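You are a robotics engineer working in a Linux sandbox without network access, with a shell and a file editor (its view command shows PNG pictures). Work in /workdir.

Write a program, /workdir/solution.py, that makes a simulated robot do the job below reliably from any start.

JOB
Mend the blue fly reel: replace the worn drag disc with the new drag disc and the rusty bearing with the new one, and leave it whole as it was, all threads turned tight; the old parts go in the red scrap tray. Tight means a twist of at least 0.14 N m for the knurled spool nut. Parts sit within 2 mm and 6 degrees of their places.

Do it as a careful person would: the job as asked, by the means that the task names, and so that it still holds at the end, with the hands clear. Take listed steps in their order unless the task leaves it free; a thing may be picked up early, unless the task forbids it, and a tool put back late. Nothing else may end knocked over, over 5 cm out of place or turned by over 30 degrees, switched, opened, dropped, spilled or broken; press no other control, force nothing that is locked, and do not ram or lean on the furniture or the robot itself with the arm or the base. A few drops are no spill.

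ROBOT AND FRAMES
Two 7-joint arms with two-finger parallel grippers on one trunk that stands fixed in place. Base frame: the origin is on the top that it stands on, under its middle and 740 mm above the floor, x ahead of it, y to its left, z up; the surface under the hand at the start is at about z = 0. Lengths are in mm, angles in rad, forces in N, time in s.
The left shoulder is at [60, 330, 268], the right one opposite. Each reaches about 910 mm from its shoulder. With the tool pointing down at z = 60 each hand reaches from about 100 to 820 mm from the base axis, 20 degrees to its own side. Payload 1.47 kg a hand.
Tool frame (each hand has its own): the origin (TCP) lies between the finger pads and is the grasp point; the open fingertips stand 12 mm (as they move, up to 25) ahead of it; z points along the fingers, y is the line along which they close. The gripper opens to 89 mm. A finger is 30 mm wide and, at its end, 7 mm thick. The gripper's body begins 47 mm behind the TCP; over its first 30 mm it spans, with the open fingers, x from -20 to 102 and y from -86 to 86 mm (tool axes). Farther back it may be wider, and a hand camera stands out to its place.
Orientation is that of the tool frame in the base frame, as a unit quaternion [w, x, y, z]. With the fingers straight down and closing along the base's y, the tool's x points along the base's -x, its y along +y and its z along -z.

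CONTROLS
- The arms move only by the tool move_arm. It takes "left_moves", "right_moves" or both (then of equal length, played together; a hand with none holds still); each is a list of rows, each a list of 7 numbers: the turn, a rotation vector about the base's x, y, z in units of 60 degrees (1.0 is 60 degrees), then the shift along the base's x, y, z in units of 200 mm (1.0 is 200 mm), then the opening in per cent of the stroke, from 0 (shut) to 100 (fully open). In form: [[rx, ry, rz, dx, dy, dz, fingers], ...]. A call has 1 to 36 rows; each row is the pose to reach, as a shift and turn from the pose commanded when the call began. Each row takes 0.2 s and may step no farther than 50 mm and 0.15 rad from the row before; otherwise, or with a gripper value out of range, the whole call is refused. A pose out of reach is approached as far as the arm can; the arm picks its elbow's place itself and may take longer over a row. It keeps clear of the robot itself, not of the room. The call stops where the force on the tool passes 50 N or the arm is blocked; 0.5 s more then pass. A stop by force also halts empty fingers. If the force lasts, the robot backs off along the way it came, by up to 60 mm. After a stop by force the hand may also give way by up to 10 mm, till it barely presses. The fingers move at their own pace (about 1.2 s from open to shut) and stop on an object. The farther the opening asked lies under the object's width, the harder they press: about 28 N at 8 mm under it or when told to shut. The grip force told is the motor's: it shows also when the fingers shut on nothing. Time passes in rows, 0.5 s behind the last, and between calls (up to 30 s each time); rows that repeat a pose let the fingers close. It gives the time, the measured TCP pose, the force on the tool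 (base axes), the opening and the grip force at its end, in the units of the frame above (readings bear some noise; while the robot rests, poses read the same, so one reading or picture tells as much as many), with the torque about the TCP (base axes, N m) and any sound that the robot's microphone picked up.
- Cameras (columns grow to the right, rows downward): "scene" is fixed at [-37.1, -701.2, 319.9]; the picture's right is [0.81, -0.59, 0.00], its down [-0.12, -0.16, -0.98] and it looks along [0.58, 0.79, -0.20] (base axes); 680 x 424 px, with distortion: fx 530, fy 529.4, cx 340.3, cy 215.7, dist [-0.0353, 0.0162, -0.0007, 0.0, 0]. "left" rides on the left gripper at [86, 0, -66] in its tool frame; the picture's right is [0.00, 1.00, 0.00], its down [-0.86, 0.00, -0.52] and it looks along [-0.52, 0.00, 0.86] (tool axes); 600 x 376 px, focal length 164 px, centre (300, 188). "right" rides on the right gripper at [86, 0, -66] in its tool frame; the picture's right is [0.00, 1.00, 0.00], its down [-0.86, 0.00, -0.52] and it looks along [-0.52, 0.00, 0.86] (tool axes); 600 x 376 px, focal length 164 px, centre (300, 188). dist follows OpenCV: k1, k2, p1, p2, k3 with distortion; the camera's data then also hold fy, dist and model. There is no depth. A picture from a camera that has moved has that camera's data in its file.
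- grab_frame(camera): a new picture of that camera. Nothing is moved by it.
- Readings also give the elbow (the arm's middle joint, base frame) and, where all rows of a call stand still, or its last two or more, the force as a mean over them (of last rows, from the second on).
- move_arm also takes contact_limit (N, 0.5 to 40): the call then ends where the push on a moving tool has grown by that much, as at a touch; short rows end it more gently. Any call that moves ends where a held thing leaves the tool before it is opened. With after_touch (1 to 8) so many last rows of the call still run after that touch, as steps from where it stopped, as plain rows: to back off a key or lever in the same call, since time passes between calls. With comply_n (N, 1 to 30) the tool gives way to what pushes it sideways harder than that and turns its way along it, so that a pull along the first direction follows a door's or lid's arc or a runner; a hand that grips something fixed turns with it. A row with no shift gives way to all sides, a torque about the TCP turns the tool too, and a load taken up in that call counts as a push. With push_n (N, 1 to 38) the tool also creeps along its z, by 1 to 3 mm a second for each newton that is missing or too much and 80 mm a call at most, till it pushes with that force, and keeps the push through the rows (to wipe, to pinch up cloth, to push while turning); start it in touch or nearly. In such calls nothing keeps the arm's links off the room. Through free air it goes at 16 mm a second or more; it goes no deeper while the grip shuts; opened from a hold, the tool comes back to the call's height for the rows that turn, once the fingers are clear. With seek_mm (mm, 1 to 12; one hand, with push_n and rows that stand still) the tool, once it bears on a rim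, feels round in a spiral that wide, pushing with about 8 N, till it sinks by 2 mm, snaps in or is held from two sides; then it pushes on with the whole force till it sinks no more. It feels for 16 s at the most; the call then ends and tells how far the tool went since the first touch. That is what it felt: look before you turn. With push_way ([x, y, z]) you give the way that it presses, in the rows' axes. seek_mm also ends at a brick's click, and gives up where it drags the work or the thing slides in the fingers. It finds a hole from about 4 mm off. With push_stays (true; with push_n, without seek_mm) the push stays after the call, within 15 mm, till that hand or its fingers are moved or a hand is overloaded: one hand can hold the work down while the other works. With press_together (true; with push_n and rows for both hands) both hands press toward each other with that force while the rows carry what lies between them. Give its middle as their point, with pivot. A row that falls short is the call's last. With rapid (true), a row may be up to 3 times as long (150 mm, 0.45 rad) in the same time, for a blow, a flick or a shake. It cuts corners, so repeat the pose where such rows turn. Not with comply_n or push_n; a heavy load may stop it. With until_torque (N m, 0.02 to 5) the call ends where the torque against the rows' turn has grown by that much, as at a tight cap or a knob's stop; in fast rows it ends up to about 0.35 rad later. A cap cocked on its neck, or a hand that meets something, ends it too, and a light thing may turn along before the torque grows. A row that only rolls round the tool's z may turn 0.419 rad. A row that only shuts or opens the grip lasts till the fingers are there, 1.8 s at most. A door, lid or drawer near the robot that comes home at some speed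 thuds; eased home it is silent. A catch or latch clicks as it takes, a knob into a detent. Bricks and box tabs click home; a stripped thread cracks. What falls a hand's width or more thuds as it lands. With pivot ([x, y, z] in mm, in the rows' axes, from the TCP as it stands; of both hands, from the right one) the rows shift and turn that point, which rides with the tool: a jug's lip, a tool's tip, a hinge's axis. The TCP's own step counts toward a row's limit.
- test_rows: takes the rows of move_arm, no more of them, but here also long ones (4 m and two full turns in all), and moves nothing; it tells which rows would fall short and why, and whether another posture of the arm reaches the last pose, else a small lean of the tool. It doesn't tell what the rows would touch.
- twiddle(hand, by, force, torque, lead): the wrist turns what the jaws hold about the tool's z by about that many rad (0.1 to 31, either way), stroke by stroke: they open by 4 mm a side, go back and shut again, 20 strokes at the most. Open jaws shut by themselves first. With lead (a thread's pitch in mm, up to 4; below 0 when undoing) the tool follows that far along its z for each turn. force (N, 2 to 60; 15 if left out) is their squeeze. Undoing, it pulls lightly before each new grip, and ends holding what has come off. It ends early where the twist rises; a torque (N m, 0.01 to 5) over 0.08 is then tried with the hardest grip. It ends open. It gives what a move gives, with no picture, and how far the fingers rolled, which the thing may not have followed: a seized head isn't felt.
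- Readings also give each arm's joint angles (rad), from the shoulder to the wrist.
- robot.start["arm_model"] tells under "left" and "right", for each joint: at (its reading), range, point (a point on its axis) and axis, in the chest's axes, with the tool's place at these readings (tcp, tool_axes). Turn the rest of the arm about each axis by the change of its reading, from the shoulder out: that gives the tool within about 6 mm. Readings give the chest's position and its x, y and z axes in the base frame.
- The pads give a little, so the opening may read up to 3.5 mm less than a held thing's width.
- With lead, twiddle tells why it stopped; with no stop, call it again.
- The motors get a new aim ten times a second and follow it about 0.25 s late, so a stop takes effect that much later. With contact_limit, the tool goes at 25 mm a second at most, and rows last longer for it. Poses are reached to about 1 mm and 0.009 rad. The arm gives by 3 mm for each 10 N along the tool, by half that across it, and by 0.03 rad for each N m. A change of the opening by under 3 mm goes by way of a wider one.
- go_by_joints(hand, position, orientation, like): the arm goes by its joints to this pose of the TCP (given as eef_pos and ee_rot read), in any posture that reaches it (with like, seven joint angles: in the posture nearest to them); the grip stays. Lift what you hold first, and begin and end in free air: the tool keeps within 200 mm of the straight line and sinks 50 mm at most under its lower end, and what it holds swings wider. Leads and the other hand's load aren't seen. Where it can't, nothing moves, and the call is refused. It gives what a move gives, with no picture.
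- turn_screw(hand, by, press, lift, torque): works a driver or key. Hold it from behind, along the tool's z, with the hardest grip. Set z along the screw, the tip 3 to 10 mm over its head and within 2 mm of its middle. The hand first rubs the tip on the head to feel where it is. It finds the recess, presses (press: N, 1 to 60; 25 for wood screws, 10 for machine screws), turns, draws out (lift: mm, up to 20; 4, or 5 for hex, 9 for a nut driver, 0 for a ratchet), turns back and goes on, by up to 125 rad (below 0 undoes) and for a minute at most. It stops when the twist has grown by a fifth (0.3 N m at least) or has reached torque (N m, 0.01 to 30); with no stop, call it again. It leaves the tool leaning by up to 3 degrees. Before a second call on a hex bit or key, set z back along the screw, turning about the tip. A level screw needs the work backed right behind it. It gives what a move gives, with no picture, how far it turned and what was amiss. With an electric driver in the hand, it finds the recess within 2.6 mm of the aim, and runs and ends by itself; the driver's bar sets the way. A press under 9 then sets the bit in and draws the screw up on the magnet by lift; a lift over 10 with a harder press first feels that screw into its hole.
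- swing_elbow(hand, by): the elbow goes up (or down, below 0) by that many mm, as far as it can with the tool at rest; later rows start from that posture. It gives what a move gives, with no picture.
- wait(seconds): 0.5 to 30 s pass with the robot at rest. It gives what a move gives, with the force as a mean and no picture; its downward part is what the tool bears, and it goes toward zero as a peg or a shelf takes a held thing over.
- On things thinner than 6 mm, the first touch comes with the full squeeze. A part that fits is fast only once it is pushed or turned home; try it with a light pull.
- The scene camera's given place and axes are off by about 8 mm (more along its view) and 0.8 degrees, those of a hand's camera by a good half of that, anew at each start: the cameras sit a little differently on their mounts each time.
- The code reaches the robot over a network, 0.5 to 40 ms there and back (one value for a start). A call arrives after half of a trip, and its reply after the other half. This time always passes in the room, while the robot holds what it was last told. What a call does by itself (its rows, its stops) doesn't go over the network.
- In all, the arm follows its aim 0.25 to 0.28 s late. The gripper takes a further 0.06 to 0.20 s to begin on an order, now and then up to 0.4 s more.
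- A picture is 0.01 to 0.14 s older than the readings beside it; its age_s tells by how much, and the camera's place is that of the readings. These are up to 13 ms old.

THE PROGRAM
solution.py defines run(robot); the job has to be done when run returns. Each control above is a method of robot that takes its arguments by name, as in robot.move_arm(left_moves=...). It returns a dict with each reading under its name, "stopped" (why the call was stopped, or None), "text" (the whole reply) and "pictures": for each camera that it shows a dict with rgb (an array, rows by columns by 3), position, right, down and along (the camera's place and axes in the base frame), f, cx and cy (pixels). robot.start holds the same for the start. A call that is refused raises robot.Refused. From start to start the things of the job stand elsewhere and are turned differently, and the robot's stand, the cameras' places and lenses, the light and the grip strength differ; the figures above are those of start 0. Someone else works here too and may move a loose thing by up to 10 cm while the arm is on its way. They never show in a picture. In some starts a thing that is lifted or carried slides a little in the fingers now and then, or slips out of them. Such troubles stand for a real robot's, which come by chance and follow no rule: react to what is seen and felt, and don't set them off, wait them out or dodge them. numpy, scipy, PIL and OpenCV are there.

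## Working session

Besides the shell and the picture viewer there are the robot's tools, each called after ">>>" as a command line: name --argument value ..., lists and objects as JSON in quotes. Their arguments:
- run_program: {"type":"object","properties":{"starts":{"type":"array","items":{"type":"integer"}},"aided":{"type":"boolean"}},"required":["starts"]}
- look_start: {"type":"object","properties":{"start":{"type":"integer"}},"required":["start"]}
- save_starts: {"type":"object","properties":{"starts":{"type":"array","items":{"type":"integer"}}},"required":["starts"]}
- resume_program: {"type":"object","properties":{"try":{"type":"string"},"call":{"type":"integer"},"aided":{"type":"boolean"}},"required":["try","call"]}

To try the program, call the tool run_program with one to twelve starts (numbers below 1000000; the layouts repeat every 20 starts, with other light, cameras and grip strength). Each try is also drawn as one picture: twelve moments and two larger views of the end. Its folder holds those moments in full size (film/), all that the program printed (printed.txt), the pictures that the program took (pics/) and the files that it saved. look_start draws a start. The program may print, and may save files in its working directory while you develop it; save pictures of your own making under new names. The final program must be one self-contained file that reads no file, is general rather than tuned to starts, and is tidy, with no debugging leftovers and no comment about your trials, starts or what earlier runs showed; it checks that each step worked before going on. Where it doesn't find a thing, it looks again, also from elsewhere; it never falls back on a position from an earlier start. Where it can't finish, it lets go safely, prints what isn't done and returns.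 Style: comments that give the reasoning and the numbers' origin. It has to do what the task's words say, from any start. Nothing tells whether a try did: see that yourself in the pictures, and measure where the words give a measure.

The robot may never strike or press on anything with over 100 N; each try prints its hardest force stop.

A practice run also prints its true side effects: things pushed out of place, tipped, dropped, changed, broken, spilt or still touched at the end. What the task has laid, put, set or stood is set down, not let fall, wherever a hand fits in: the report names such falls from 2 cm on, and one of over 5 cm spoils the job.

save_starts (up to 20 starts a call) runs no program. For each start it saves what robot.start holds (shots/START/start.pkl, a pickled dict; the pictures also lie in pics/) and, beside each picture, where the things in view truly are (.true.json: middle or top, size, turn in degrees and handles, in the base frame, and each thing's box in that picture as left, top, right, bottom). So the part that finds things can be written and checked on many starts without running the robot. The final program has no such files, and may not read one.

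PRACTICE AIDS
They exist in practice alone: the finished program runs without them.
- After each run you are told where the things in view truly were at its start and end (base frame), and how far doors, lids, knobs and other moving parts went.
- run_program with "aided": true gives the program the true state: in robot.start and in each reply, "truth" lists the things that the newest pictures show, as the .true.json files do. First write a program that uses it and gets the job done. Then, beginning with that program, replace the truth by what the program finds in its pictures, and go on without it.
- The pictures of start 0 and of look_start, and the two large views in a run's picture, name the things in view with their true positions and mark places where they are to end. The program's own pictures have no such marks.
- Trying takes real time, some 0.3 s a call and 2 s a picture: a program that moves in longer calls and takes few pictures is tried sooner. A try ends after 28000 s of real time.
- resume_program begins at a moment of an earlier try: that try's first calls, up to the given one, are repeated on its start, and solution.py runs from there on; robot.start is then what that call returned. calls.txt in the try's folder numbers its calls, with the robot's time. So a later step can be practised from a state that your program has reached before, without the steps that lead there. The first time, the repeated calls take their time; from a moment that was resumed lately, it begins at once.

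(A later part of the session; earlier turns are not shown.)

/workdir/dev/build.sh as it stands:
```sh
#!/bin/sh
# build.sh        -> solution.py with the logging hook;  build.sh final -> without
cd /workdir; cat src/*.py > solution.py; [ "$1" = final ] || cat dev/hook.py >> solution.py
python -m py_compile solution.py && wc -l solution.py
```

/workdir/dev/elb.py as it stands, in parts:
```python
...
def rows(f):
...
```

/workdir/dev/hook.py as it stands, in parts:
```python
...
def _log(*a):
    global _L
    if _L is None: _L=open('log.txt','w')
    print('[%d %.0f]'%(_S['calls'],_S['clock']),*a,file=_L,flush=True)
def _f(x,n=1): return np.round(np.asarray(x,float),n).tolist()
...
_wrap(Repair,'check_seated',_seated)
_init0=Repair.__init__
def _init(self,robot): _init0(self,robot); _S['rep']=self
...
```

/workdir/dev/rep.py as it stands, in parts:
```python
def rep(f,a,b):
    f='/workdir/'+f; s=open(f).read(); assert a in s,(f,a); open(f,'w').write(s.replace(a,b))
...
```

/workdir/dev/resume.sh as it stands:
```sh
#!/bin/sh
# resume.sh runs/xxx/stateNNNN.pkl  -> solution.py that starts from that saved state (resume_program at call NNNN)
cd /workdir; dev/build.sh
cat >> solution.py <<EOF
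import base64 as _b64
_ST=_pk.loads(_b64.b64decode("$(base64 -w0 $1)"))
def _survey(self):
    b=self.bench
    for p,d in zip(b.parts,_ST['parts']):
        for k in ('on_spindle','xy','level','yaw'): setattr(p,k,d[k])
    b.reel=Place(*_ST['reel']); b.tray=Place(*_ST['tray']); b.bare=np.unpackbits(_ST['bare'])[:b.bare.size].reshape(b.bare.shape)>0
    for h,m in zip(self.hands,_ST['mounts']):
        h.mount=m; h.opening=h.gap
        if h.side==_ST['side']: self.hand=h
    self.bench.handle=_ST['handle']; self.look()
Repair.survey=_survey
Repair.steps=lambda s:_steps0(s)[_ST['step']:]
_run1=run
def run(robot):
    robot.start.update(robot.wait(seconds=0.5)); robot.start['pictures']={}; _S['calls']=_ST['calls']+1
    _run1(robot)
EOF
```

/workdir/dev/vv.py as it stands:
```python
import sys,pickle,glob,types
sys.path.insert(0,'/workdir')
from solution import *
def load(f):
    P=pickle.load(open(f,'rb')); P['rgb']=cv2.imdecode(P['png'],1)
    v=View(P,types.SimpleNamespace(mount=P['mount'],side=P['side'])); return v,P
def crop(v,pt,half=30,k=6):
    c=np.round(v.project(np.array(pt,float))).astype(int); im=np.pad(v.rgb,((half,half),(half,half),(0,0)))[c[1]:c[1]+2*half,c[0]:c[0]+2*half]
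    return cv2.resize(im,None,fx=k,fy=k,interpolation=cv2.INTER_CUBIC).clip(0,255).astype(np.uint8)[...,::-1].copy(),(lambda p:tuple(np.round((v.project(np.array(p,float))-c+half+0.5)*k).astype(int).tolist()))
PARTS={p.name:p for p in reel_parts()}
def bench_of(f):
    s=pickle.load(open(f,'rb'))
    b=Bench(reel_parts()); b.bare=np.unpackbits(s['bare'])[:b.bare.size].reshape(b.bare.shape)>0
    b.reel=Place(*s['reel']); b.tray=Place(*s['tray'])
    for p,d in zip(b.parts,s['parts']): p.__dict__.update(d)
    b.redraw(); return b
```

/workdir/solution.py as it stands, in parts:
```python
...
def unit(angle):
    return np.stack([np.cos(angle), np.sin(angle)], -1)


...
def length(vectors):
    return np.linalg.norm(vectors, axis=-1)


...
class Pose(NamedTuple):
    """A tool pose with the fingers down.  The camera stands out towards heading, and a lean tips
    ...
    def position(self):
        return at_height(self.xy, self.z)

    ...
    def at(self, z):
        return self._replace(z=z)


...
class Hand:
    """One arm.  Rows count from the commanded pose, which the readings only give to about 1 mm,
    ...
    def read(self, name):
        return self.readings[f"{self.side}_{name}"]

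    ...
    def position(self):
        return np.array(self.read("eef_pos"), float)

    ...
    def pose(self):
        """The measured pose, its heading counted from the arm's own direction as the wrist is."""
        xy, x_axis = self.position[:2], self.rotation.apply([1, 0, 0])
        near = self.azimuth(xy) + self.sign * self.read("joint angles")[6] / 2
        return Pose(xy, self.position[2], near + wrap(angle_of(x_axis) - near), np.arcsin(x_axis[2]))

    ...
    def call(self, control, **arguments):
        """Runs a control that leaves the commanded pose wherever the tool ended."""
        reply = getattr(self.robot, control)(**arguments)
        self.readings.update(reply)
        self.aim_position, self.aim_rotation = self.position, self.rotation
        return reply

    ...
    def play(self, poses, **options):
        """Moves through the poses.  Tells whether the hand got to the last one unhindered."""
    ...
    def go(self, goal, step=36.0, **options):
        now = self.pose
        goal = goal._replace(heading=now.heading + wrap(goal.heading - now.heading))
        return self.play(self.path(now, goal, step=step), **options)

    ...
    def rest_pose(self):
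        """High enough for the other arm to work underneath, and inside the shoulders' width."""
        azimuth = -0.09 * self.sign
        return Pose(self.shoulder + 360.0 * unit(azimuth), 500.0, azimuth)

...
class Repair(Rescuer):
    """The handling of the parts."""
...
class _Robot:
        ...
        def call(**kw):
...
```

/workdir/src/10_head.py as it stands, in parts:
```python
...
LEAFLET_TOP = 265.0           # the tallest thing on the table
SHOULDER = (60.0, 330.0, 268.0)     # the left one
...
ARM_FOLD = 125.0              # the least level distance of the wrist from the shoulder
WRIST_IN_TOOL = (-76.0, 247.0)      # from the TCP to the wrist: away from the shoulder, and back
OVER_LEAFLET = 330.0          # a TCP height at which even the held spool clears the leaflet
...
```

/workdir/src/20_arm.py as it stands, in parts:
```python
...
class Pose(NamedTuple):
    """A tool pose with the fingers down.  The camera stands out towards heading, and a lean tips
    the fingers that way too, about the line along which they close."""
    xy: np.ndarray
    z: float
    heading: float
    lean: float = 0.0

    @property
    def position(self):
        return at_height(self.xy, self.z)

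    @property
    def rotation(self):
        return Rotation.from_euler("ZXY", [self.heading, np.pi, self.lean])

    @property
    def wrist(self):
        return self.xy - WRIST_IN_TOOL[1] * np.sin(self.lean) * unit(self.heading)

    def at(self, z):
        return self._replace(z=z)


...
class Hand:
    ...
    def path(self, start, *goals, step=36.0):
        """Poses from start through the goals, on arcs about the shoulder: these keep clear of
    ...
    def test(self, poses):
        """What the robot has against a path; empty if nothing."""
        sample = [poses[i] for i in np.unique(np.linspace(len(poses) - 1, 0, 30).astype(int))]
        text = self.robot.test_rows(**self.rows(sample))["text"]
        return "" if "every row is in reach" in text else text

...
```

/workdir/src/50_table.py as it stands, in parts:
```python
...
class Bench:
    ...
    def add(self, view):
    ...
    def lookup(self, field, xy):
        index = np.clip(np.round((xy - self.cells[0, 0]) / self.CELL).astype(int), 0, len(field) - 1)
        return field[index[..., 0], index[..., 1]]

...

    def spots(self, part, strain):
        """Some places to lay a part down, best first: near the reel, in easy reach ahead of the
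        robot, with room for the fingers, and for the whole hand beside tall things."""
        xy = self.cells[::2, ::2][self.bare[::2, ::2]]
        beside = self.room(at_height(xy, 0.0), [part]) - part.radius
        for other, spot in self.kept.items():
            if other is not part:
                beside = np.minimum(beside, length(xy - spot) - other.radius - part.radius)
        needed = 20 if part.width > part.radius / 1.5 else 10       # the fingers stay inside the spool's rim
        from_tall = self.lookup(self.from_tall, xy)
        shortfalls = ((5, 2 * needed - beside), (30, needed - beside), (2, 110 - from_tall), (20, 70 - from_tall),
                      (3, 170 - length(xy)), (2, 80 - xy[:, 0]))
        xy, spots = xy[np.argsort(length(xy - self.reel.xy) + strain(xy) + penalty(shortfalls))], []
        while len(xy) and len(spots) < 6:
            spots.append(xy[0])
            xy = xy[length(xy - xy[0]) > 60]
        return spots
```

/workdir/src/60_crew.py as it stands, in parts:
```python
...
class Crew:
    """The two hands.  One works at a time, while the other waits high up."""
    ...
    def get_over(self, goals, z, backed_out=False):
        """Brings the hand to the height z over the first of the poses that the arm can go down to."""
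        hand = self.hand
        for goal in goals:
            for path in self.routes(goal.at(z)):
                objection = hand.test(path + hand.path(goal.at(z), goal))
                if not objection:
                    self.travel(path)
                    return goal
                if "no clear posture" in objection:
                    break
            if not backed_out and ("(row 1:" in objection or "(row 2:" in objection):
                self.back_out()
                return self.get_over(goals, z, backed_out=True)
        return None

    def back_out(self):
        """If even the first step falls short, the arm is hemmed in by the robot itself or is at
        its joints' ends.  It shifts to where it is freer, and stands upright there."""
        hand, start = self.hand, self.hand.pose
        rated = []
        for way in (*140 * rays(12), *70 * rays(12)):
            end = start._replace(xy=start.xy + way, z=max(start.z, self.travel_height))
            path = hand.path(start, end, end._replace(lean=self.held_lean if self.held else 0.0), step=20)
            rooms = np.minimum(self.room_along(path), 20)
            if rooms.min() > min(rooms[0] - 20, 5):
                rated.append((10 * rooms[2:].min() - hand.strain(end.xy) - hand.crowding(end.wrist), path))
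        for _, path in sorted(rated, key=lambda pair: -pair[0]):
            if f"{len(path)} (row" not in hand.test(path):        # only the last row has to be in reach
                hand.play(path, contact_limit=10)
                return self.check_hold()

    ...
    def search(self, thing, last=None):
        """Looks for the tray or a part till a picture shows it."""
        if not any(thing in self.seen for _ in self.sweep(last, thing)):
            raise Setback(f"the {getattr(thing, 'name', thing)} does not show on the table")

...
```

```bash
cd /workdir && python -c "
import pickle,numpy as np
s=pickle.load(open('shots/7/start.pkl','rb'))
m=s['arm_model']
for side in ('left','right'):
    a=m[side]
    print(side,type(a))
    if isinstance(a,dict):
        for k,v in a.items(): print(k,v)
"; cat runs/032_start147/printed.txt | head -20
```

```text
left <class 'dict'>
at [0.33755, -0.49498, -0.09006, 2.31483, -0.04416, 1.32034, -2.87281]
range [[-3.05433, 3.05433], [-2.02458, 2.05949], [-3.05433, 3.05433], [-0.05236, 3.15905], [-3.05433, 3.05433], [-1.65806, 3.10669], [-3.05433, 3.05433]]
point [[60.0, 330.0, 0.0], [60.0, 330.0, 0.0], [-71.3, 376.1, 257.9], [-26.4, 365.3, 282.7], [312.9, 275.3, 272.8], [312.9, 275.3, 272.8], [386.2, 255.1, 175.8]]
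axis [[0.0, 0.0, -1.0], [0.3312, 0.9436, 0.0], [0.4482, -0.1573, -0.88], [0.2551, 0.966, -0.0427], [-0.9339, 0.2576, 0.2479], [0.2659, 0.964, 0.0], [0.0, 0.0, 1.0]]
slides [False, False, False, False, False, False, False]
tcp [386.2, 255.0, 26.0]
tool_axes [[-1.0, 0.0004, 0.0], [0.0004, 1.0, 0.0], [0.0, 0.0, -1.0]]
right <class 'dict'>
at [1.06919, -0.38834, -0.39008, 2.07328, -0.14591, 1.43152, -2.41519]
range [[-3.05433, 3.05433], [-2.02458, 2.05949], [-3.05433, 3.05433], [-0.05236, 3.15905], [-3.05433, 3.05433], [-1.65806, 3.10669], [-3.05433, 3.05433]]
point [[60.0, -330.0, 0.0], [60.0, -330.0, 0.0], [6.6, -427.3, 271.2], [45.8, -397.5, 289.6], [314.9, -173.7, 318.0], [314.9, -173.7, 318.0], [371.7, -123.2, 221.0]]
axis [[0.0, 0.0, 1.0], [-0.8768, 0.4809, 0.0], [-0.1821, -0.332, 0.9255], [-0.6417, 0.7533, 0.144], [0.7406, 0.6574, -0.1387], [-0.6638, 0.7479, 0.0], [0.0, 0.0, -1.0]]
slides [False, False, False, False, False, False, False]
tcp [371.7, -123.2, 71.2]
tool_axes [[-1.0, 0.0004, 0.0], [0.0004, 1.0, 0.0], [0.0, 0.0, -1.0]]
Trying again: the spool nut has left the fingers.
Trying again: the fingers met something on their way down.
Trying again: the spool has left the fingers.
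Trying again: the rusty bearing has left the fingers.
Trying again: the clutch plate has left the fingers.
Trying again: the worn drag disc has left the fingers.
Trying again: the new drag disc has left the fingers.
Trying again: the clutch plate has left the fingers.
Trying again: the new bearing has left the fingers.
Trying again: the clutch plate has left the fingers.
Trying again: the new drag disc has left the fingers.
Trying again: the fingers met something on their way down.
Trying again: the left hand was held up on its way.
Trying again: the left hand was held up on its way.
Trying again: the left hand was held up on its way.
Trying again: the left hand was held up on its way.
Trying again: the left hand was held up on its way.
Stopped: no attempt with the new drag disc worked. Not done: fit the new bearing, fit the spool, tighten the spool nut, turn back the spool.
The hand could not be cleared: the left hand was held up on its way.
```

```bash
cd /workdir && cat > dev/elb2.py <<'E'
import sys,glob,numpy as np
sys.path.insert(0,'/workdir/dev')
from elb import rows
np.set_printoptions(linewidth=200,suppress=True,precision=1)
n=0
for f in sorted(glob.glob('/workdir/runs/030_start*/log.txt')):
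    A=rows(f)
    for s in (1,-1):
        a=A[A[:,1]==s]
        j=np.where(np.abs(np.diff(a[:,5]))>70)[0]
        for k in j[:3]:
            print(f[-11:-8],s,int(a[k+1,0]),'r,z,rel,off',a[k,2:6],'->',a[k+1,2:6],'j',a[k,9:],a[k+1,9:])
        n+=len(j)
    print('   share off>60: %.2f'%np.mean(np.abs(A[:,5])>60))
print(n)
E
python dev/elb2.py | head -60
```

```text
200 1 184 r,z,rel,off [365.5 111.7   0.   -5.5] -> [521.6 110.5   0.6  67. ] j [-0.1 -0.2  0.1 -0. ] [0.5 0.4 0.7 0.9]
200 -1 140 r,z,rel,off [436.8 116.5  -0.6 -18.8] -> [529.4  40.6  -0.9 -94.1] j [-0.   0.1  0.9  0.7] [0.5 0.6 0.7 1.3]
200 -1 146 r,z,rel,off [527.5 112.6  -0.9 -78.9] -> [360.  503.2  -0.3  26. ] j [0.4 0.5 0.8 1.2] [ 0.  -0.2  0.3  0.2]
200 -1 222 r,z,rel,off [459.7 273.6  -0.9  20.5] -> [529.9 111.2  -0.9 -83. ] j [ 0.2 -0.1  0.9  0.8] [0.4 0.5 0.8 1.2]
   share off>60: 0.20
201 1 122 r,z,rel,off [380.5 118.1   0.8 -19.6] -> [603.7  42.3   0.4  61.5] j [ 0.5 -0.1  0.5  0.7] [0.8 0.7 0.5 0.6]
201 1 129 r,z,rel,off [603.9 113.    0.4  56.6] -> [379.5 112.6   0.3 -23. ] j [0.7 0.6 0.5 0.6] [ 0.5 -0.1  0.6  0.2]
201 1 172 r,z,rel,off [522.9  37.4   0.   68.5] -> [378.3 112.4  -0.3 -24.9] j [0.7 0.5 0.5 0.3] [ 0.4 -0.1  0.6 -0.4]
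201 -1 75 r,z,rel,off [378.7 142.7   0.5  36.7] -> [533.4  67.4   0.4 -69.6] j [ 0.5 -0.2  0.6 -0.6] [ 0.6  0.5  0.6 -0.1]
201 -1 81 r,z,rel,off [532.5 112.4   0.4 -57.4] -> [359.4 499.8   0.2  26.6] j [ 0.6  0.4  0.6 -0.2] [ 0.2 -0.2  0.3 -0.3]
201 -1 236 r,z,rel,off [432.2 337.3   0.4  36.2] -> [533.4 112.    0.4 -58.3] j [ 0.5 -0.2  0.6 -0.5] [ 0.6  0.4  0.6 -0.2]
   share off>60: 0.19
202 1 157 r,z,rel,off [ 242.8  110.1    0.6 -115.9] -> [458.8 331.4  -0.4 -17. ] j [ 0.  -0.8  0.6  0.1] [ 0.2 -0.1  0.7 -0.5]
202 1 158 r,z,rel,off [458.8 331.4  -0.4 -17. ] -> [618.7 113.5  -1.1  95.1] j [ 0.2 -0.1  0.7 -0.5] [ 0.7  0.8  0.8 -0.8]
202 1 242 r,z,rel,off [359.1 501.8   0.    1.4] -> [331.5 149.9   1.6 -76. ] j [ 0.1 -0.2 -0.   0. ] [ 0.2 -0.4  0.6  1.4]
202 -1 16 r,z,rel,off [359.5 499.4  -0.   31.4] -> [232.4 169.9  -0.  182.4] j [-0.4 -0.3  0.4 -0.1] [ 0.3 -1.1  0.7 -0.5]
202 -1 20 r,z,rel,off [232.4 169.9  -0.  182.4] -> [264.1 114.6   2.1  61.8] j [ 0.3 -1.1  0.7 -0.5] [ 0.7 -0.6  0.4 -2.3]
202 -1 24 r,z,rel,off [264.1 114.6   2.1  61.8] -> [265.7 114.8  -0.2 155.3] j [ 0.7 -0.6  0.4 -2.3] [ 0.2 -0.8  0.9 -0.4]
   share off>60: 0.29
203 1 27 r,z,rel,off [309.8 170.1  -0.6 -51.6] -> [ 250.   170.4    1.5 -175.4] j [ 0.9 -0.5  0.4 -0.8] [ 0.5 -1.   0.7  1. ]
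203 1 32 r,z,rel,off [ 336.5  114.6    2.1 -179.3] -> [ 338.4  330.6    0.6 -105.8] j [ 0.1 -0.7  1.2  1.5] [ 0.6 -0.6  0.6  0.3]
203 1 33 r,z,rel,off [ 338.4  330.6    0.6 -105.8] -> [341.  329.8  -1.8 -30.1] j [ 0.6 -0.6  0.6  0.3] [ 1.1 -0.5  0.2 -1.9]
203 -1 42 r,z,rel,off [360.2 500.8  -0.  -21.7] -> [300.6 302.1  -0.   57.8] j [ 0.5 -0.2 -0.3  0.1] [ 1.  -0.6  0.3 -0.2]
203 -1 58 r,z,rel,off [341.6 114.6  -2.1  66.7] -> [261.9 501.   -0.2 -70.6] j [ 0.6 -0.3  0.8  1.8] [ 0.8 -0.6 -0.3  0.5]
203 -1 137 r,z,rel,off [359.9 499.2  -0.  -40.9] -> [228.1 251.9  -1.2 104.2] j [ 0.7 -0.3 -0.4  0.1] [ 0.7 -1.   0.3  0.9]
   share off>60: 0.34
204 1 125 r,z,rel,off [406.4 116.6   0.7  -7.2] -> [537.2  42.1   0.8  64.2] j [ 0.3 -0.   0.6  0.7] [0.6 0.5 0.5 1.1]
204 1 226 r,z,rel,off [452.2 305.2   1.  -32.2] -> [539.7 110.5   1.   85.9] j [ 0.3 -0.1  0.9  0.9] [0.5 0.5 0.8 1.3]
204 1 239 r,z,rel,off [539.5  39.3   1.   96.6] -> [406.8 114.9   0.7 -12.9] j [0.6 0.6 0.7 1.4] [ 0.  -0.1  0.9  0.6]
   share off>60: 0.06
   share off>60: 0.01
206 1 14 r,z,rel,off [359.4 499.4   0.    3.5] -> [387.7 329.5   1.7 -96.9] j [ 0.2 -0.2 -0.1  0. ] [ 0.5 -0.5  0.7  1.4]
206 1 18 r,z,rel,off [387.7 329.5   1.7 -96.9] -> [358.9 500.    0.    5.5] j [ 0.5 -0.5  0.7  1.4] [ 0.2 -0.2 -0.1  0. ]
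206 1 234 r,z,rel,off [359.8 500.    0.   28.6] -> [373.8 324.4   1.1 -43. ] j [ 0.5 -0.3 -0.3  0.1] [ 0.9 -0.4  0.4  1. ]
206 -1 20 r,z,rel,off [359.2 499.6  -0.   38.5] -> [251.9 301.9   0.1 232.6] j [-0.5 -0.3  0.4 -0.1] [ 0.1 -1.1  0.6 -0.8]
206 -1 25 r,z,rel,off [251.9 170.1   0.1 242.3] -> [288.8 330.3   1.7 123.1] j [ 0.2 -1.2  0.9 -0.8] [ 0.6 -0.7  0.5 -2. ]
206 -1 30 r,z,rel,off [298.4 115.    2.1  73.5] -> [298.  329.7   0.6 178.2] j [ 0.7 -0.5  0.6 -2.4] [ 0.3 -0.8  0.6 -1.1]
   share off>60: 0.22
207 1 31 r,z,rel,off [522.1 115.8  -2.   67.8] -> [381.8 450.1  -0.3 -50.1] j [-0.1  0.4  0.8 -1.8] [-0.6 -0.3  0.6 -0.4]
207 1 288 r,z,rel,off [361.6 498.4   0.  -47.3] -> [636.2 147.4   0.2  72.1] j [-0.6 -0.3  0.5 -0.2] [-0.3  0.7  0.7  0.5]
207 1 338 r,z,rel,off [522.  111.6   0.6  73.2] -> [413.1 112.3   0.7  -3.4] j [-0.1  0.4  0.8  0.8] [-0.2 -0.   1.   0.7]
207 -1 55 r,z,rel,off [579.9  94.7  -2.   59.2] -> [580.4  99.1  -3.1 -82.8] j [ 1.1  0.6 -0.5  1.8] [ 0.1  0.6  0.7 -2.9]
   share off>60: 0.31
208 1 128 r,z,rel,off [418.3 121.   -1.4 101. ] -> [429.7 120.8  -2.6 176.4] j [-0.2  0.4  1.6 -1. ] [-0.1  0.7  1.6 -2. ]
208 1 153 r,z,rel,off [376.4 120.4   2.6 -52.7] -> [471.3 112.4   2.5  53.3] j [ 0.4 -0.2  0.9  2.4] [0.3 0.3 0.9 2.7]
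208 1 163 r,z,rel,off [469.5 111.6   2.5  51.7] -> [249.7  84.4   1.9 -85.5] j [0.3 0.3 0.9 2.7] [ 0.5 -0.6  0.6  1.6]
208 -1 16 r,z,rel,off [360.1 499.8  -0.   60.8] -> [255.  170.1   0.  217.6] j [-0.8 -0.3  0.6 -0.2] [-0.1 -1.1  0.8 -0.7]
208 -1 20 r,z,rel,off [255.  170.1   0.  217.6] -> [295.7 115.2   2.   97.3] j [-0.1 -1.1  0.8 -0.7] [ 0.2 -0.5  0.7 -2.4]
208 -1 24 r,z,rel,off [295.7 115.2   2.   97.3] -> [296.7 115.5  -0.3 203.6] j [ 0.2 -0.5  0.7 -2.4] [-0.2 -0.8  1.1 -0.4]
   share off>60: 0.19
209 1 29 r,z,rel,off [522.6 115.   -2.   91.4] -> [382.4 447.3  -0.3 -72.9] j [-0.2  0.5  0.9 -1.7] [-0.8 -0.4  0.7 -0.5]
209 -1 54 r,z,rel,off [580.   94.7  -2.   38.8] -> [579.7  99.3  -3.  -93.6] j [ 1.   0.5 -0.3  1.9] [ 0.1  0.7  0.8 -2.9]
   share off>60: 0.11
210 -1 31 r,z,rel,off [313.2 115.   -2.2  45. ] -> [361.3 498.4   0.  -29.1] j [ 0.7 -0.4  0.4  2. ] [ 0.6 -0.3 -0.4  0.1]
210 -1 278 r,z,rel,off [403.5 340.7   0.4  49.7] -> [469.7 111.8   0.3 -32.5] j [ 0.6 -0.3  0.6 -0.5] [ 0.6  0.2  0.6 -0.2]
210 -1 290 r,z,rel,off [469.1  66.    0.3 -46.6] -> [312.1 143.4   0.5  68.8] j [ 0.6  0.3  0.6 -0.2] [ 0.6 -0.5  0.5 -0.7]
   share off>60: 0.07
218 1 16 r,z,rel,off [359.9 500.6   0.   10.3] -> [270.8 170.4   0.  -70.8] j [ 0.2 -0.2 -0.1  0. ] [ 0.8 -0.7  0.4 -0.2]
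218 1 25 r,z,rel,off [ 310.8  114.5    2.2 -128.1] -> [310.4 115.1  -0.1 -54.5] j [ 0.2 -0.6  0.9  1.7] [ 0.7 -0.4  0.5 -0.3]
218 1 52 r,z,rel,off [360.2 499.9   0.    4.6] -> [311.9 219.4   0.9 -99.9] j [ 0.2 -0.2 -0.1  0. ] [ 0.5 -0.6  0.5  0.6]
```

```bash
cd /workdir && dev/build.sh final && cat >> solution.py <<'E'
def run(robot):
    rp=Repair(robot)
    for h in rp.hands: h.go(h.pose.at(450))
    for h in sorted(rp.hands,key=lambda h:-h.sign*h.position[1]): h.go(h.rest_pose())
    h=rp.hands[0]
    def show(tag,rep=None):
        e=np.array(h.read('elbow')); d=h.pose.xy-h.shoulder; o=e[:2]-h.shoulder
        print(tag,round(h.readings['clock'],1),h.position,'el',e,'off %.0f'%((d[0]*o[1]-d[1]*o[0])/length(d)),np.round(h.read('joint angles'),2), rep and [l for l in rep['text'].split('\n') if not l.startswith(('clock','left_','right_','chest'))])
    for reach,az,z,turn in ((250,0.6,170,0),(300,0.6,120,2.1),(300,0.6,120,-2.1),(550,0.5,120,-2.6),(550,0.5,120,-3.3),(550,0.5,120,0),(230,0.9,120,1)):
        goal=Pose(h.shoulder+reach*unit(az),z,az+turn)
        h.play(h.path(h.pose,goal)); show('at')
        for by in (300,):
            try: rep=h.call('swing_elbow',hand=h.side,by=by); show('  swung',rep)
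            except robot.Refused as e: print('refused',e)
E
```

```text
1787 solution.py
```

>>> run_program --starts '[0]'

```text
start 0: the program ran to its end; ended at 52 s after 23 calls; force stops 0; side effects: none; picture: runs/033_start0/film.png
truly, at the start (base frame, mm): new drag disc middle [364.0, -241.0, 5.0], turned -158.0 degrees; new bearing middle [354.0, 125.0, 4.0], turned -43.0 degrees; reel spool middle [348.0, 0.0, 52.0], turned -90.0 degrees; knurled spool nut middle [348.0, 0.0, 72.0], turned -90.0 degrees; red scrap tray top [448.0, 300.0, 4.0], turned -93.0 degrees; scrap tray middle [448.0, 300.0, 11.0], turned -93.0 degrees; reel leaflet middle [598.0, -26.0, 133.0], turned -80.0 degrees
truly, at the end (base frame, mm): new drag disc middle [364.0, -241.0, 5.0], turned -158.0 degrees; new bearing middle [354.0, 125.0, 4.0], turned -43.0 degrees; reel spool middle [348.0, 0.0, 52.0], turned -90.0 degrees; knurled spool nut middle [348.0, 0.0, 72.0], turned -90.0 degrees; red scrap tray top [448.0, 300.0, 4.0], turned -93.0 degrees; reel leaflet middle [624.0, -17.0, 133.0], turned -77.0 degrees
at 17.9 [ 267.4 -189.2  170.2] el [ -64.5 -430.1  514.8] off -13 [ 0.66 -0.75 -0.06  2.83 -0.05  1.06  0.04] None
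  swung 18.7 [ 267.6 -189.7  170.4] el [ -64.5 -430.1  514.8] off -13 [ 0.66 -0.75 -0.06  2.83 -0.05  1.06  0.04] ['right hand out of reach, approached as far as the arm can: row 1']
at 22.8 [ 307.2 -159.3  119.8] el [  47.8 -429.9  547.6] off -75 [ 1.15 -0.48 -0.57  2.77 -0.35  0.82 -1.83] None
  swung 23.8 [ 306.7 -159.5  119.7] el [  31.9 -412.1  553.3] off -52 [ 1.01 -0.45 -0.43  2.78 -0.25  0.8  -1.9 ] ['right hand out of reach, approached as far as the arm can: row 1']
at 31.9 [ 307.4 -160.7  120.5] el [ -27.6 -328.3  551.1] off 51 [ 0.22 -0.45  0.39  2.78  0.24  0.8   1.92] None
  swung 32.7 [ 307.3 -160.9  120.3] el [ -27.6 -328.3  551.1] off 51 [ 0.23 -0.45  0.39  2.78  0.24  0.8   1.91] ['right hand out of reach, approached as far as the arm can: row 1']
at 35.0 [543.3 -66.9 118.4] el [ 218.7 -286.6  516.8] off -38 [ 0.15  0.42  0.39  1.86 -0.2   0.91  2.73] None
  swung 35.8 [543.3 -67.1 118.5] el [ 218.7 -286.6  516.8] off -38 [ 0.15  0.42  0.39  1.86 -0.19  0.91  2.73] ['right hand out of reach, approached as far as the arm can: row 1']
at 37.7 [542.2 -65.2 121.2] el [ 163.7 -192.6  512. ] off 71 [ 1.12  0.48 -0.7   1.85  0.38  0.95  3.06] None
  swung 38.5 [542.4 -65.5 121.3] el [ 163.7 -192.6  512. ] off 71 [ 1.12  0.48 -0.7   1.85  0.38  0.95  3.06] ['right hand out of reach, approached as far as the arm can: row 1']
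at 45.2 [543.1 -65.6 120.2] el [ 193.3 -248.7  523.4] off 7 [ 0.61  0.39 -0.12  1.86  0.06  0.9  -0.04] None
  swung 46.0 [543.2 -65.7 120.5] el [ 193.3 -248.7  523.4] off 7 [ 0.61  0.39 -0.12  1.86  0.06  0.9  -0.04] ['right hand out of reach, approached as far as the arm can: row 1']
at 50.7 [ 203.8 -151.8  117.6] el [ -39.9 -461.5  516.7] off -5 [ 0.91 -0.76 -0.02  3.   -0.02  0.9  -0.99] None
  swung 51.5 [ 203.8 -151.8  117.6] el [ -39.9 -461.5  516.7] off -5 [ 0.91 -0.76 -0.02  3.   -0.02  0.9  -0.99] ['right hand out of reach, approached as far as the arm can: row 1']
```

```bash
cd /workdir && cat dev/maps.py; python - <<'E'
import cv2,glob,numpy as np,re
seen=set()
for f in sorted(glob.glob('runs/03[02]_start*/map.png')+glob.glob('runs/02[3-5]_start*/map.png'),reverse=True):
    n=int(re.search(r'start(\d+)',f)[1])%20
    if n in seen: continue
    seen.add(n)
    b=cv2.imread(f)[::-1,::-1,0]>0
    i,j=np.nonzero(b); m=re.findall(r'REEL \[([-\d.]+), ([-\d.]+)\] ([-\d.]+)',open(f[:-7]+'log.txt').read())
    print(n,'x',-400+5*i.min(),-400+5*i.max(),'y',-750+5*j.min(),-750+5*j.max(),m[-1])
E
python dev/maps.py runs/030_start207 runs/030_start209 runs/030_start202 runs/030_start203
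```

```text
import sys,re; sys.path.insert(0,'dev')
from vv import *
import json
ims=[]
for d in sys.argv[1:]:
    s=int(d.split('start')[1])%20
    t=[]
    for f in glob.glob(f'shots/{s}/pics/*.true.json'):
        x=json.load(open(f)); t+=x if isinstance(x,list) else x['things']
    im=cv2.imread(d+'/map.png'); L=[x for x in t if 'leaf' in x['name']]
    if L:
        L=L[0]; pl=Place(np.array(L['centre'][:2]),np.radians(L['yaw'])); c=pl.to_base([(-210,-96),(210,-96),(210,96),(-210,96)])
        cv2.polylines(im,[np.round(np.c_[(750-c[:,1])/5,(1100-c[:,0])/5]).astype(np.int32)],True,(255,255,255),1)
    cv2.putText(im,d[5:],(2,50),0,0.4,(255,255,255)); ims.append(im[30:270])
while len(ims)%4: ims.append(0*ims[0])
cv2.imwrite('pics/t.png',np.vstack([np.hstack(ims[i:i+4]) for i in range(0,len(ims),4)]))
18 x -225 630 y -640 750 ('197.62', '50.17', '0.11')
16 x -105 715 y -745 665 ('298.31', '-49.79', '0.31')
15 x -115 720 y -750 625 ('298.26', '-100.19', '0.43')
14 x -155 680 y -675 720 ('248.56', '-0.15', '0.03')
13 x -155 675 y -750 565 ('248.0', '-150.89', '0.06')
12 x -175 675 y -725 660 ('247.44', '-49.82', '-0.17')
11 x -150 685 y -650 750 ('247.88', '50.2', '-0.39')
7 x -215 965 y -375 465 ('499.57', '47.73', '89.64')
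6 x -260 575 y -750 675 ('148.45', '-49.78', '-0.69')
3 x -260 580 y -700 725 ('148.29', '-0.18', '0.1')
1 x -160 675 y -680 730 ('248.24', '0.37', '-0.42')
0 x -75 750 y -705 710 ('348.22', '0.18', '0.18')
10 x -215 630 y -750 660 ('198.08', '-50.7', '-0.03')
9 x -215 1000 y -385 475 ('500.27', '47.84', '89.41')
8 x -155 675 y -750 625 ('247.54', '-100.53', '-0.48')
5 x -115 725 y -730 720 ('297.41', '0.34', '0.77')
4 x -105 715 y -715 710 ('298.29', '-0.56', '0.49')
2 x -225 625 y -750 620 ('198.49', '-99.89', '-0.4')
19 x -165 670 y -750 565 ('247.45', '-150.07', '0.18')
17 x -120 720 y -665 750 ('297.61', '50.62', '0.01')
```

View /workdir/pics/t.png

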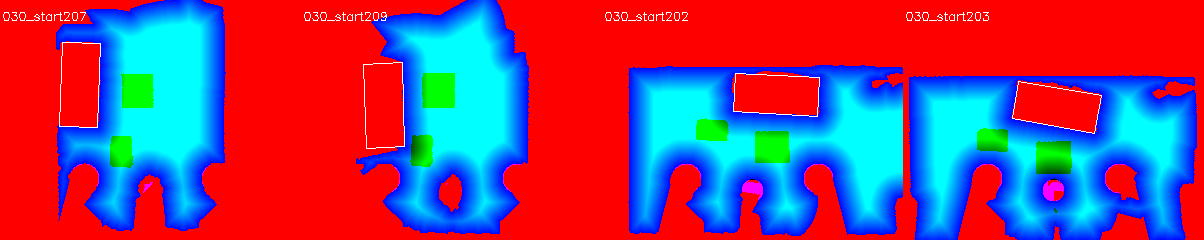

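```bash
cd /workdir && dev/build.sh final >/dev/null && cat > dev/t_ik.py <<'E'
import sys,pickle; sys.path.insert(0,'/workdir')
from solution import *
np.set_printoptions(linewidth=200,suppress=True,precision=2)
s=pickle.load(open('shots/0/start.pkl','rb')); M=s['arm_model']['right']
def fk(q):
    P=np.array(M['point']+[M['tcp']],float)+[0,0,268]; A=np.array(M['axis']+M['tool_axes'],float)
    for i,d in enumerate(q-M['at']):
        R=Rotation.from_rotvec(A[i]*d).as_matrix().T
        P[i+1:]=P[i]+(P[i+1:]-P[i])@R; A[i+1:]=A[i+1:]@R
    return P,A
h=Hand(None,'right',s)
def sim(q,poses,W,k=0,q0=None):
    for p in poses:
        for it in range(2):
            P,A=fk(q); J=np.vstack([np.cross(A[:7],P[7]-P[:7]).T/300,A[:7].T])
            e=np.r_[(p.position-P[7])/300,(p.rotation*Rotation.from_matrix(A[7:].T).inv()).as_rotvec()]
            q=q+W*(np.linalg.pinv(J*W)@e)
    return q,fk(q)[0][3]
G=[(250,0.6,170,0),(300,0.6,120,2.1),(300,0.6,120,-2.1),(550,0.5,120,-2.6),(550,0.5,120,-3.3),(550,0.5,120,0),(230,0.9,120,1)]
G=[Pose(h.shoulder+r*unit(a),z,a+t) for r,a,z,t in G]
Q0=[[0.66,-0.75,-0.06,2.83,-0.05,1.06,0.04],[1.01,-0.45,-0.43,2.78,-0.25,0.8,-1.9],[0.23,-0.45,0.39,2.78,0.24,0.8,1.91],[0.15,0.42,0.39,1.86,-0.19,0.91,2.73],[1.12,0.48,-0.7,1.85,0.38,0.95,3.06],[0.61,0.39,-0.12,1.86,0.06,0.9,-0.04]]
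Q1=[[1.15,-0.48,-0.57,2.77,-0.35,0.82,-1.83],[0.22,-0.45,0.39,2.78,0.24,0.8,1.92],[0.15,0.42,0.39,1.86,-0.2,0.91,2.73],[1.12,0.48,-0.7,1.85,0.38,0.95,3.06],[0.61,0.39,-0.12,1.86,0.06,0.9,-0.04],[0.91,-0.76,-0.02,3.,-0.02,0.9,-0.99]]
for i in range(6):
    q,e=sim(np.array(Q0[i]),h.path(G[i],G[i+1]),np.ones(7))
    print(q,e,'| true',np.array(Q1[i]),fk(np.array(Q1[i]))[0][3])
E
python dev/t_ik.py
```

```text
[ 1.13 -0.48 -0.56  2.77 -0.35  0.82 -1.83] [  44.26 -429.63  548.09] | true [ 1.15 -0.48 -0.57  2.77 -0.35  0.82 -1.83] [  46.61 -429.31  548.32]
[ 0.27 -0.44  0.35  2.78  0.21  0.79  1.94] [ -22.4  -334.39  554.03] | true [ 0.22 -0.45  0.39  2.78  0.24  0.8   1.92] [ -26.04 -328.83  552.99]
[ 0.12  0.42  0.42  1.86 -0.21  0.91  2.74] [ 218.26 -288.84  516.76] | true [ 0.15  0.42  0.39  1.86 -0.2   0.91  2.73] [ 219.03 -285.83  515.75]
[ 0.25  0.4   0.28  1.86 -0.14  0.9   3.39] [ 211.24 -276.52  518.77] | true [ 1.12  0.48 -0.7   1.85  0.38  0.95  3.06] [ 164.93 -190.9   509.38]
[ 0.64  0.39 -0.16  1.86  0.08  0.9  -0.05] [ 192.   -241.68  519.79] | true [ 0.61  0.39 -0.12  1.86  0.06  0.9  -0.04] [ 194.45 -243.75  519.21]
[ 0.89 -0.76  0.01  2.99  0.01  0.91 -1.01] [ -43.12 -456.92  516.76] | true [ 0.91 -0.76 -0.02  3.   -0.02  0.9  -0.99] [ -39.69 -460.    516.56]
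```

```bash
cd /workdir && python - <<'E'
import sys; sys.path.insert(0,'dev')
from rep import *
rep('src/20_arm.py','''    @property
    def winding(self):''','''    def skeleton(self, angles):
        """A point on each joint's axis and that axis; behind them the TCP and the tool's axes."""
        model = self.robot.start["arm_model"][self.side]
        points = np.array([*model["point"], model["tcp"]]) + [0, 0, SHOULDER[2]]
        axes = np.array([*model["axis"], *model["tool_axes"]])
        for k, change in enumerate(angles - model["at"]):
            turn = Rotation.from_rotvec(change * axes[k]).as_matrix().T
            points[k:], axes[k:] = points[k] + (points[k:] - points[k]) @ turn, axes[k:] @ turn
        return points, axes

    def forearms(self, poses):
        """Points in the elbow and the forearm for each pose of a path.  The arm follows the tool
        with the least turning of those joints that are not at their stops."""
        angles, found = np.array(self.read("joint angles")), []
        least, most = np.transpose(self.robot.start["arm_model"][self.side]["range"])
        for pose in poses:
            free = np.ones(7, bool)
            for _ in range(2):
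                points, axes = self.skeleton(angles)
                rates = np.hstack([np.cross(axes[:7], points[7] - points[:7]) / 300, axes[:7]]).T * free
                miss = [*(pose.position - points[7]) / 300, *(pose.rotation * Rotation.from_matrix(axes[7:])).as_rotvec()]
                angles = np.clip(angles + np.linalg.pinv(rates, 0.02) @ miss, least, most)
                free = (least < angles) & (angles < most)
            forearm = (points[3] - points[4]) @ axes[4] * axes[4]
            found.append([*points[3] + np.outer((-45, 45), axes[3]), *points[4] + np.outer((0.5, 0.75, 1), forearm)])
        return np.array(found)

    @property
    def winding(self):''')
rep('src/50_table.py','''    def spots(self, part, strain):''','''    def room_for_arm(self, points):
        """The room round points in an arm, which only the tall things and the wall come near.
        That is behind the reel's block, where the table ends, and leaves room for the shoulders."""
        xy = points[..., :2]
        room = np.maximum(self.lookup(self.from_tall, xy), points[..., 2] - LEAFLET_TOP)
        if self.reel:
            back = unit(self.reel.yaw)
            room = np.minimum(room, (self.cells[self.bare] @ back).max(initial=SHOULDER[1] + 140) - xy @ back)
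        return room - ARM_RADIUS

    def spots(self, part, strain):''')
rep('src/10_head.py','''WRIST_IN_TOOL =''','''ARM_RADIUS = 55.0             # half the thickness of the elbow and the forearm
WRIST_IN_TOOL =''')
rep('src/60_crew.py','''                objection = hand.test(path + hand.path(goal.at(z), goal))
                if not objection:
''','''                whole = path + hand.path(goal.at(z), goal)
                objection = hand.test(whole)
                if not objection and self.arm_is_clear(whole):
''')
rep('src/60_crew.py','''    def back_out(self):''','''    def arm_is_clear(self, path):
        """Whether the arm keeps off all things along a path, or at least gets no nearer to them."""
        rooms = self.bench.room_for_arm(self.hand.forearms([self.hand.pose, *path]))
        return rooms.min() > min(8, rooms[0].min() - 3)

    def back_out(self):''')
rep('dev/hook.py','''_init0=Repair.__init__''','''_clear0=Crew.arm_is_clear
def _clear(self,path):
    P=self.hand.forearms([self.hand.pose,*path]); r=self.bench.room_for_arm(P); ok=_clear0(self,path)
    if r.min()<30: k=np.unravel_index(r.argmin(),r.shape); _log('ARM',self.hand.side,ok,'room %.0f start %.0f'%(r.min(),r[0].min()),'pose %d/%d pt %d'%(k[0],len(r),k[1]),_f(P[k],0),'to',_f(path[-1].position,0))
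    return ok
Crew.arm_is_clear=_clear
_travel0=Crew.travel
def travel(self,path):
    e=self.hand.forearms(path)[-1,:2].mean(0); _travel0(self,path); d=length(e-self.hand.read('elbow'))
    _log('ELB miss %.0f'%d)
Crew.travel=travel
_init0=Repair.__init__''')
E
grep -n "arm_model" dev/resume.sh; dev/rl 032.146 | tail -22
```

```text
568  L 6 n6 m 0.32 [360.9,-445.9,26.4] tilt 88 dir 105 TRUE [360,-447,25] t90 err 2.1
573 GRIP #0 m -24 (best -24) [358.8,-437.8,38] h-75 rel -56 lean 10 -> -44 w50 clear 11.2
613  L 7 n6 m 0.73 [361.9,-465.9,7.2] tilt 8 dir 53 TRUE [362,-467,5] t0 err 2.7
641  L 8 n6 m 0.42 [164.9,-14.1,30.1] tilt 16 dir -112 TRUE [165,-14,29] t0 err 1.3
646 GRIP #0 m -27 (best -27) [164.8,-14.2,52.5] h-22 rel -94 lean 0 -> 0 w22 clear 2.5
655 !! salvage ('the new bearing has left the fingers')
681  L 9 n6 m 0.59 [183.3,50.6,4] tilt 171 dir 79 TRUE [184,50,4] t180 err 1
709  L 10 n6 m 0.74 [183.6,50.3,4] tilt 175 dir 22 TRUE [184,50,4] t180 err 0.6
713 GRIP #0 m -133 (best -133) [181.9,37.8,35.7] h82 rel 11 lean -10 -> -12 w22 clear 1
723 !! salvage ('did not close on the new bearing')
751  L 11 n6 m 0.68 [183.6,50.3,3.8] tilt 178 dir 25 TRUE [184,50,4] t180 err 0.7
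755 GRIP #0 m -169 (best -169) [179.6,44.6,37.2] h55 rel -17 lean -20 -> -22 w22 clear 0.2
767 !! salvage ('did not close on the new bearing')
795  L 12 n6 m 0.67 [183.4,50.2,3.8] tilt 177 dir 30 TRUE [184,50,4] t180 err 0.8
800 GRIP #0 m -163 (best -163) [180.9,40.9,35] h-105 rel -177 lean 10 -> 12 w22 clear 0.3
813 !! salvage ('did not close on the new bearing')
840  L 13 n6 m 0.79 [183.7,50.4,3.8] tilt 176 dir -2 TRUE [184,50,4] t180 err 0.6
843 GRIP #0 m -171 (best -171) [180,44.5,37.2] h238 rel 166 lean 20 -> 22 w22 clear 0.3
853 !! salvage ('did not close on the new bearing')
882  L 14 n6 m 0.76 [183.5,50.4,3.8] tilt 177 dir 66 TRUE [184,50,4] t180 err 0.7
886 GRIP #0 m -164 (best -164) [181.5,37.9,35.5] h81 rel 9 lean -10 -> -12 w22 clear 0.6
897 !! salvage ('did not close on the new bearing')
```

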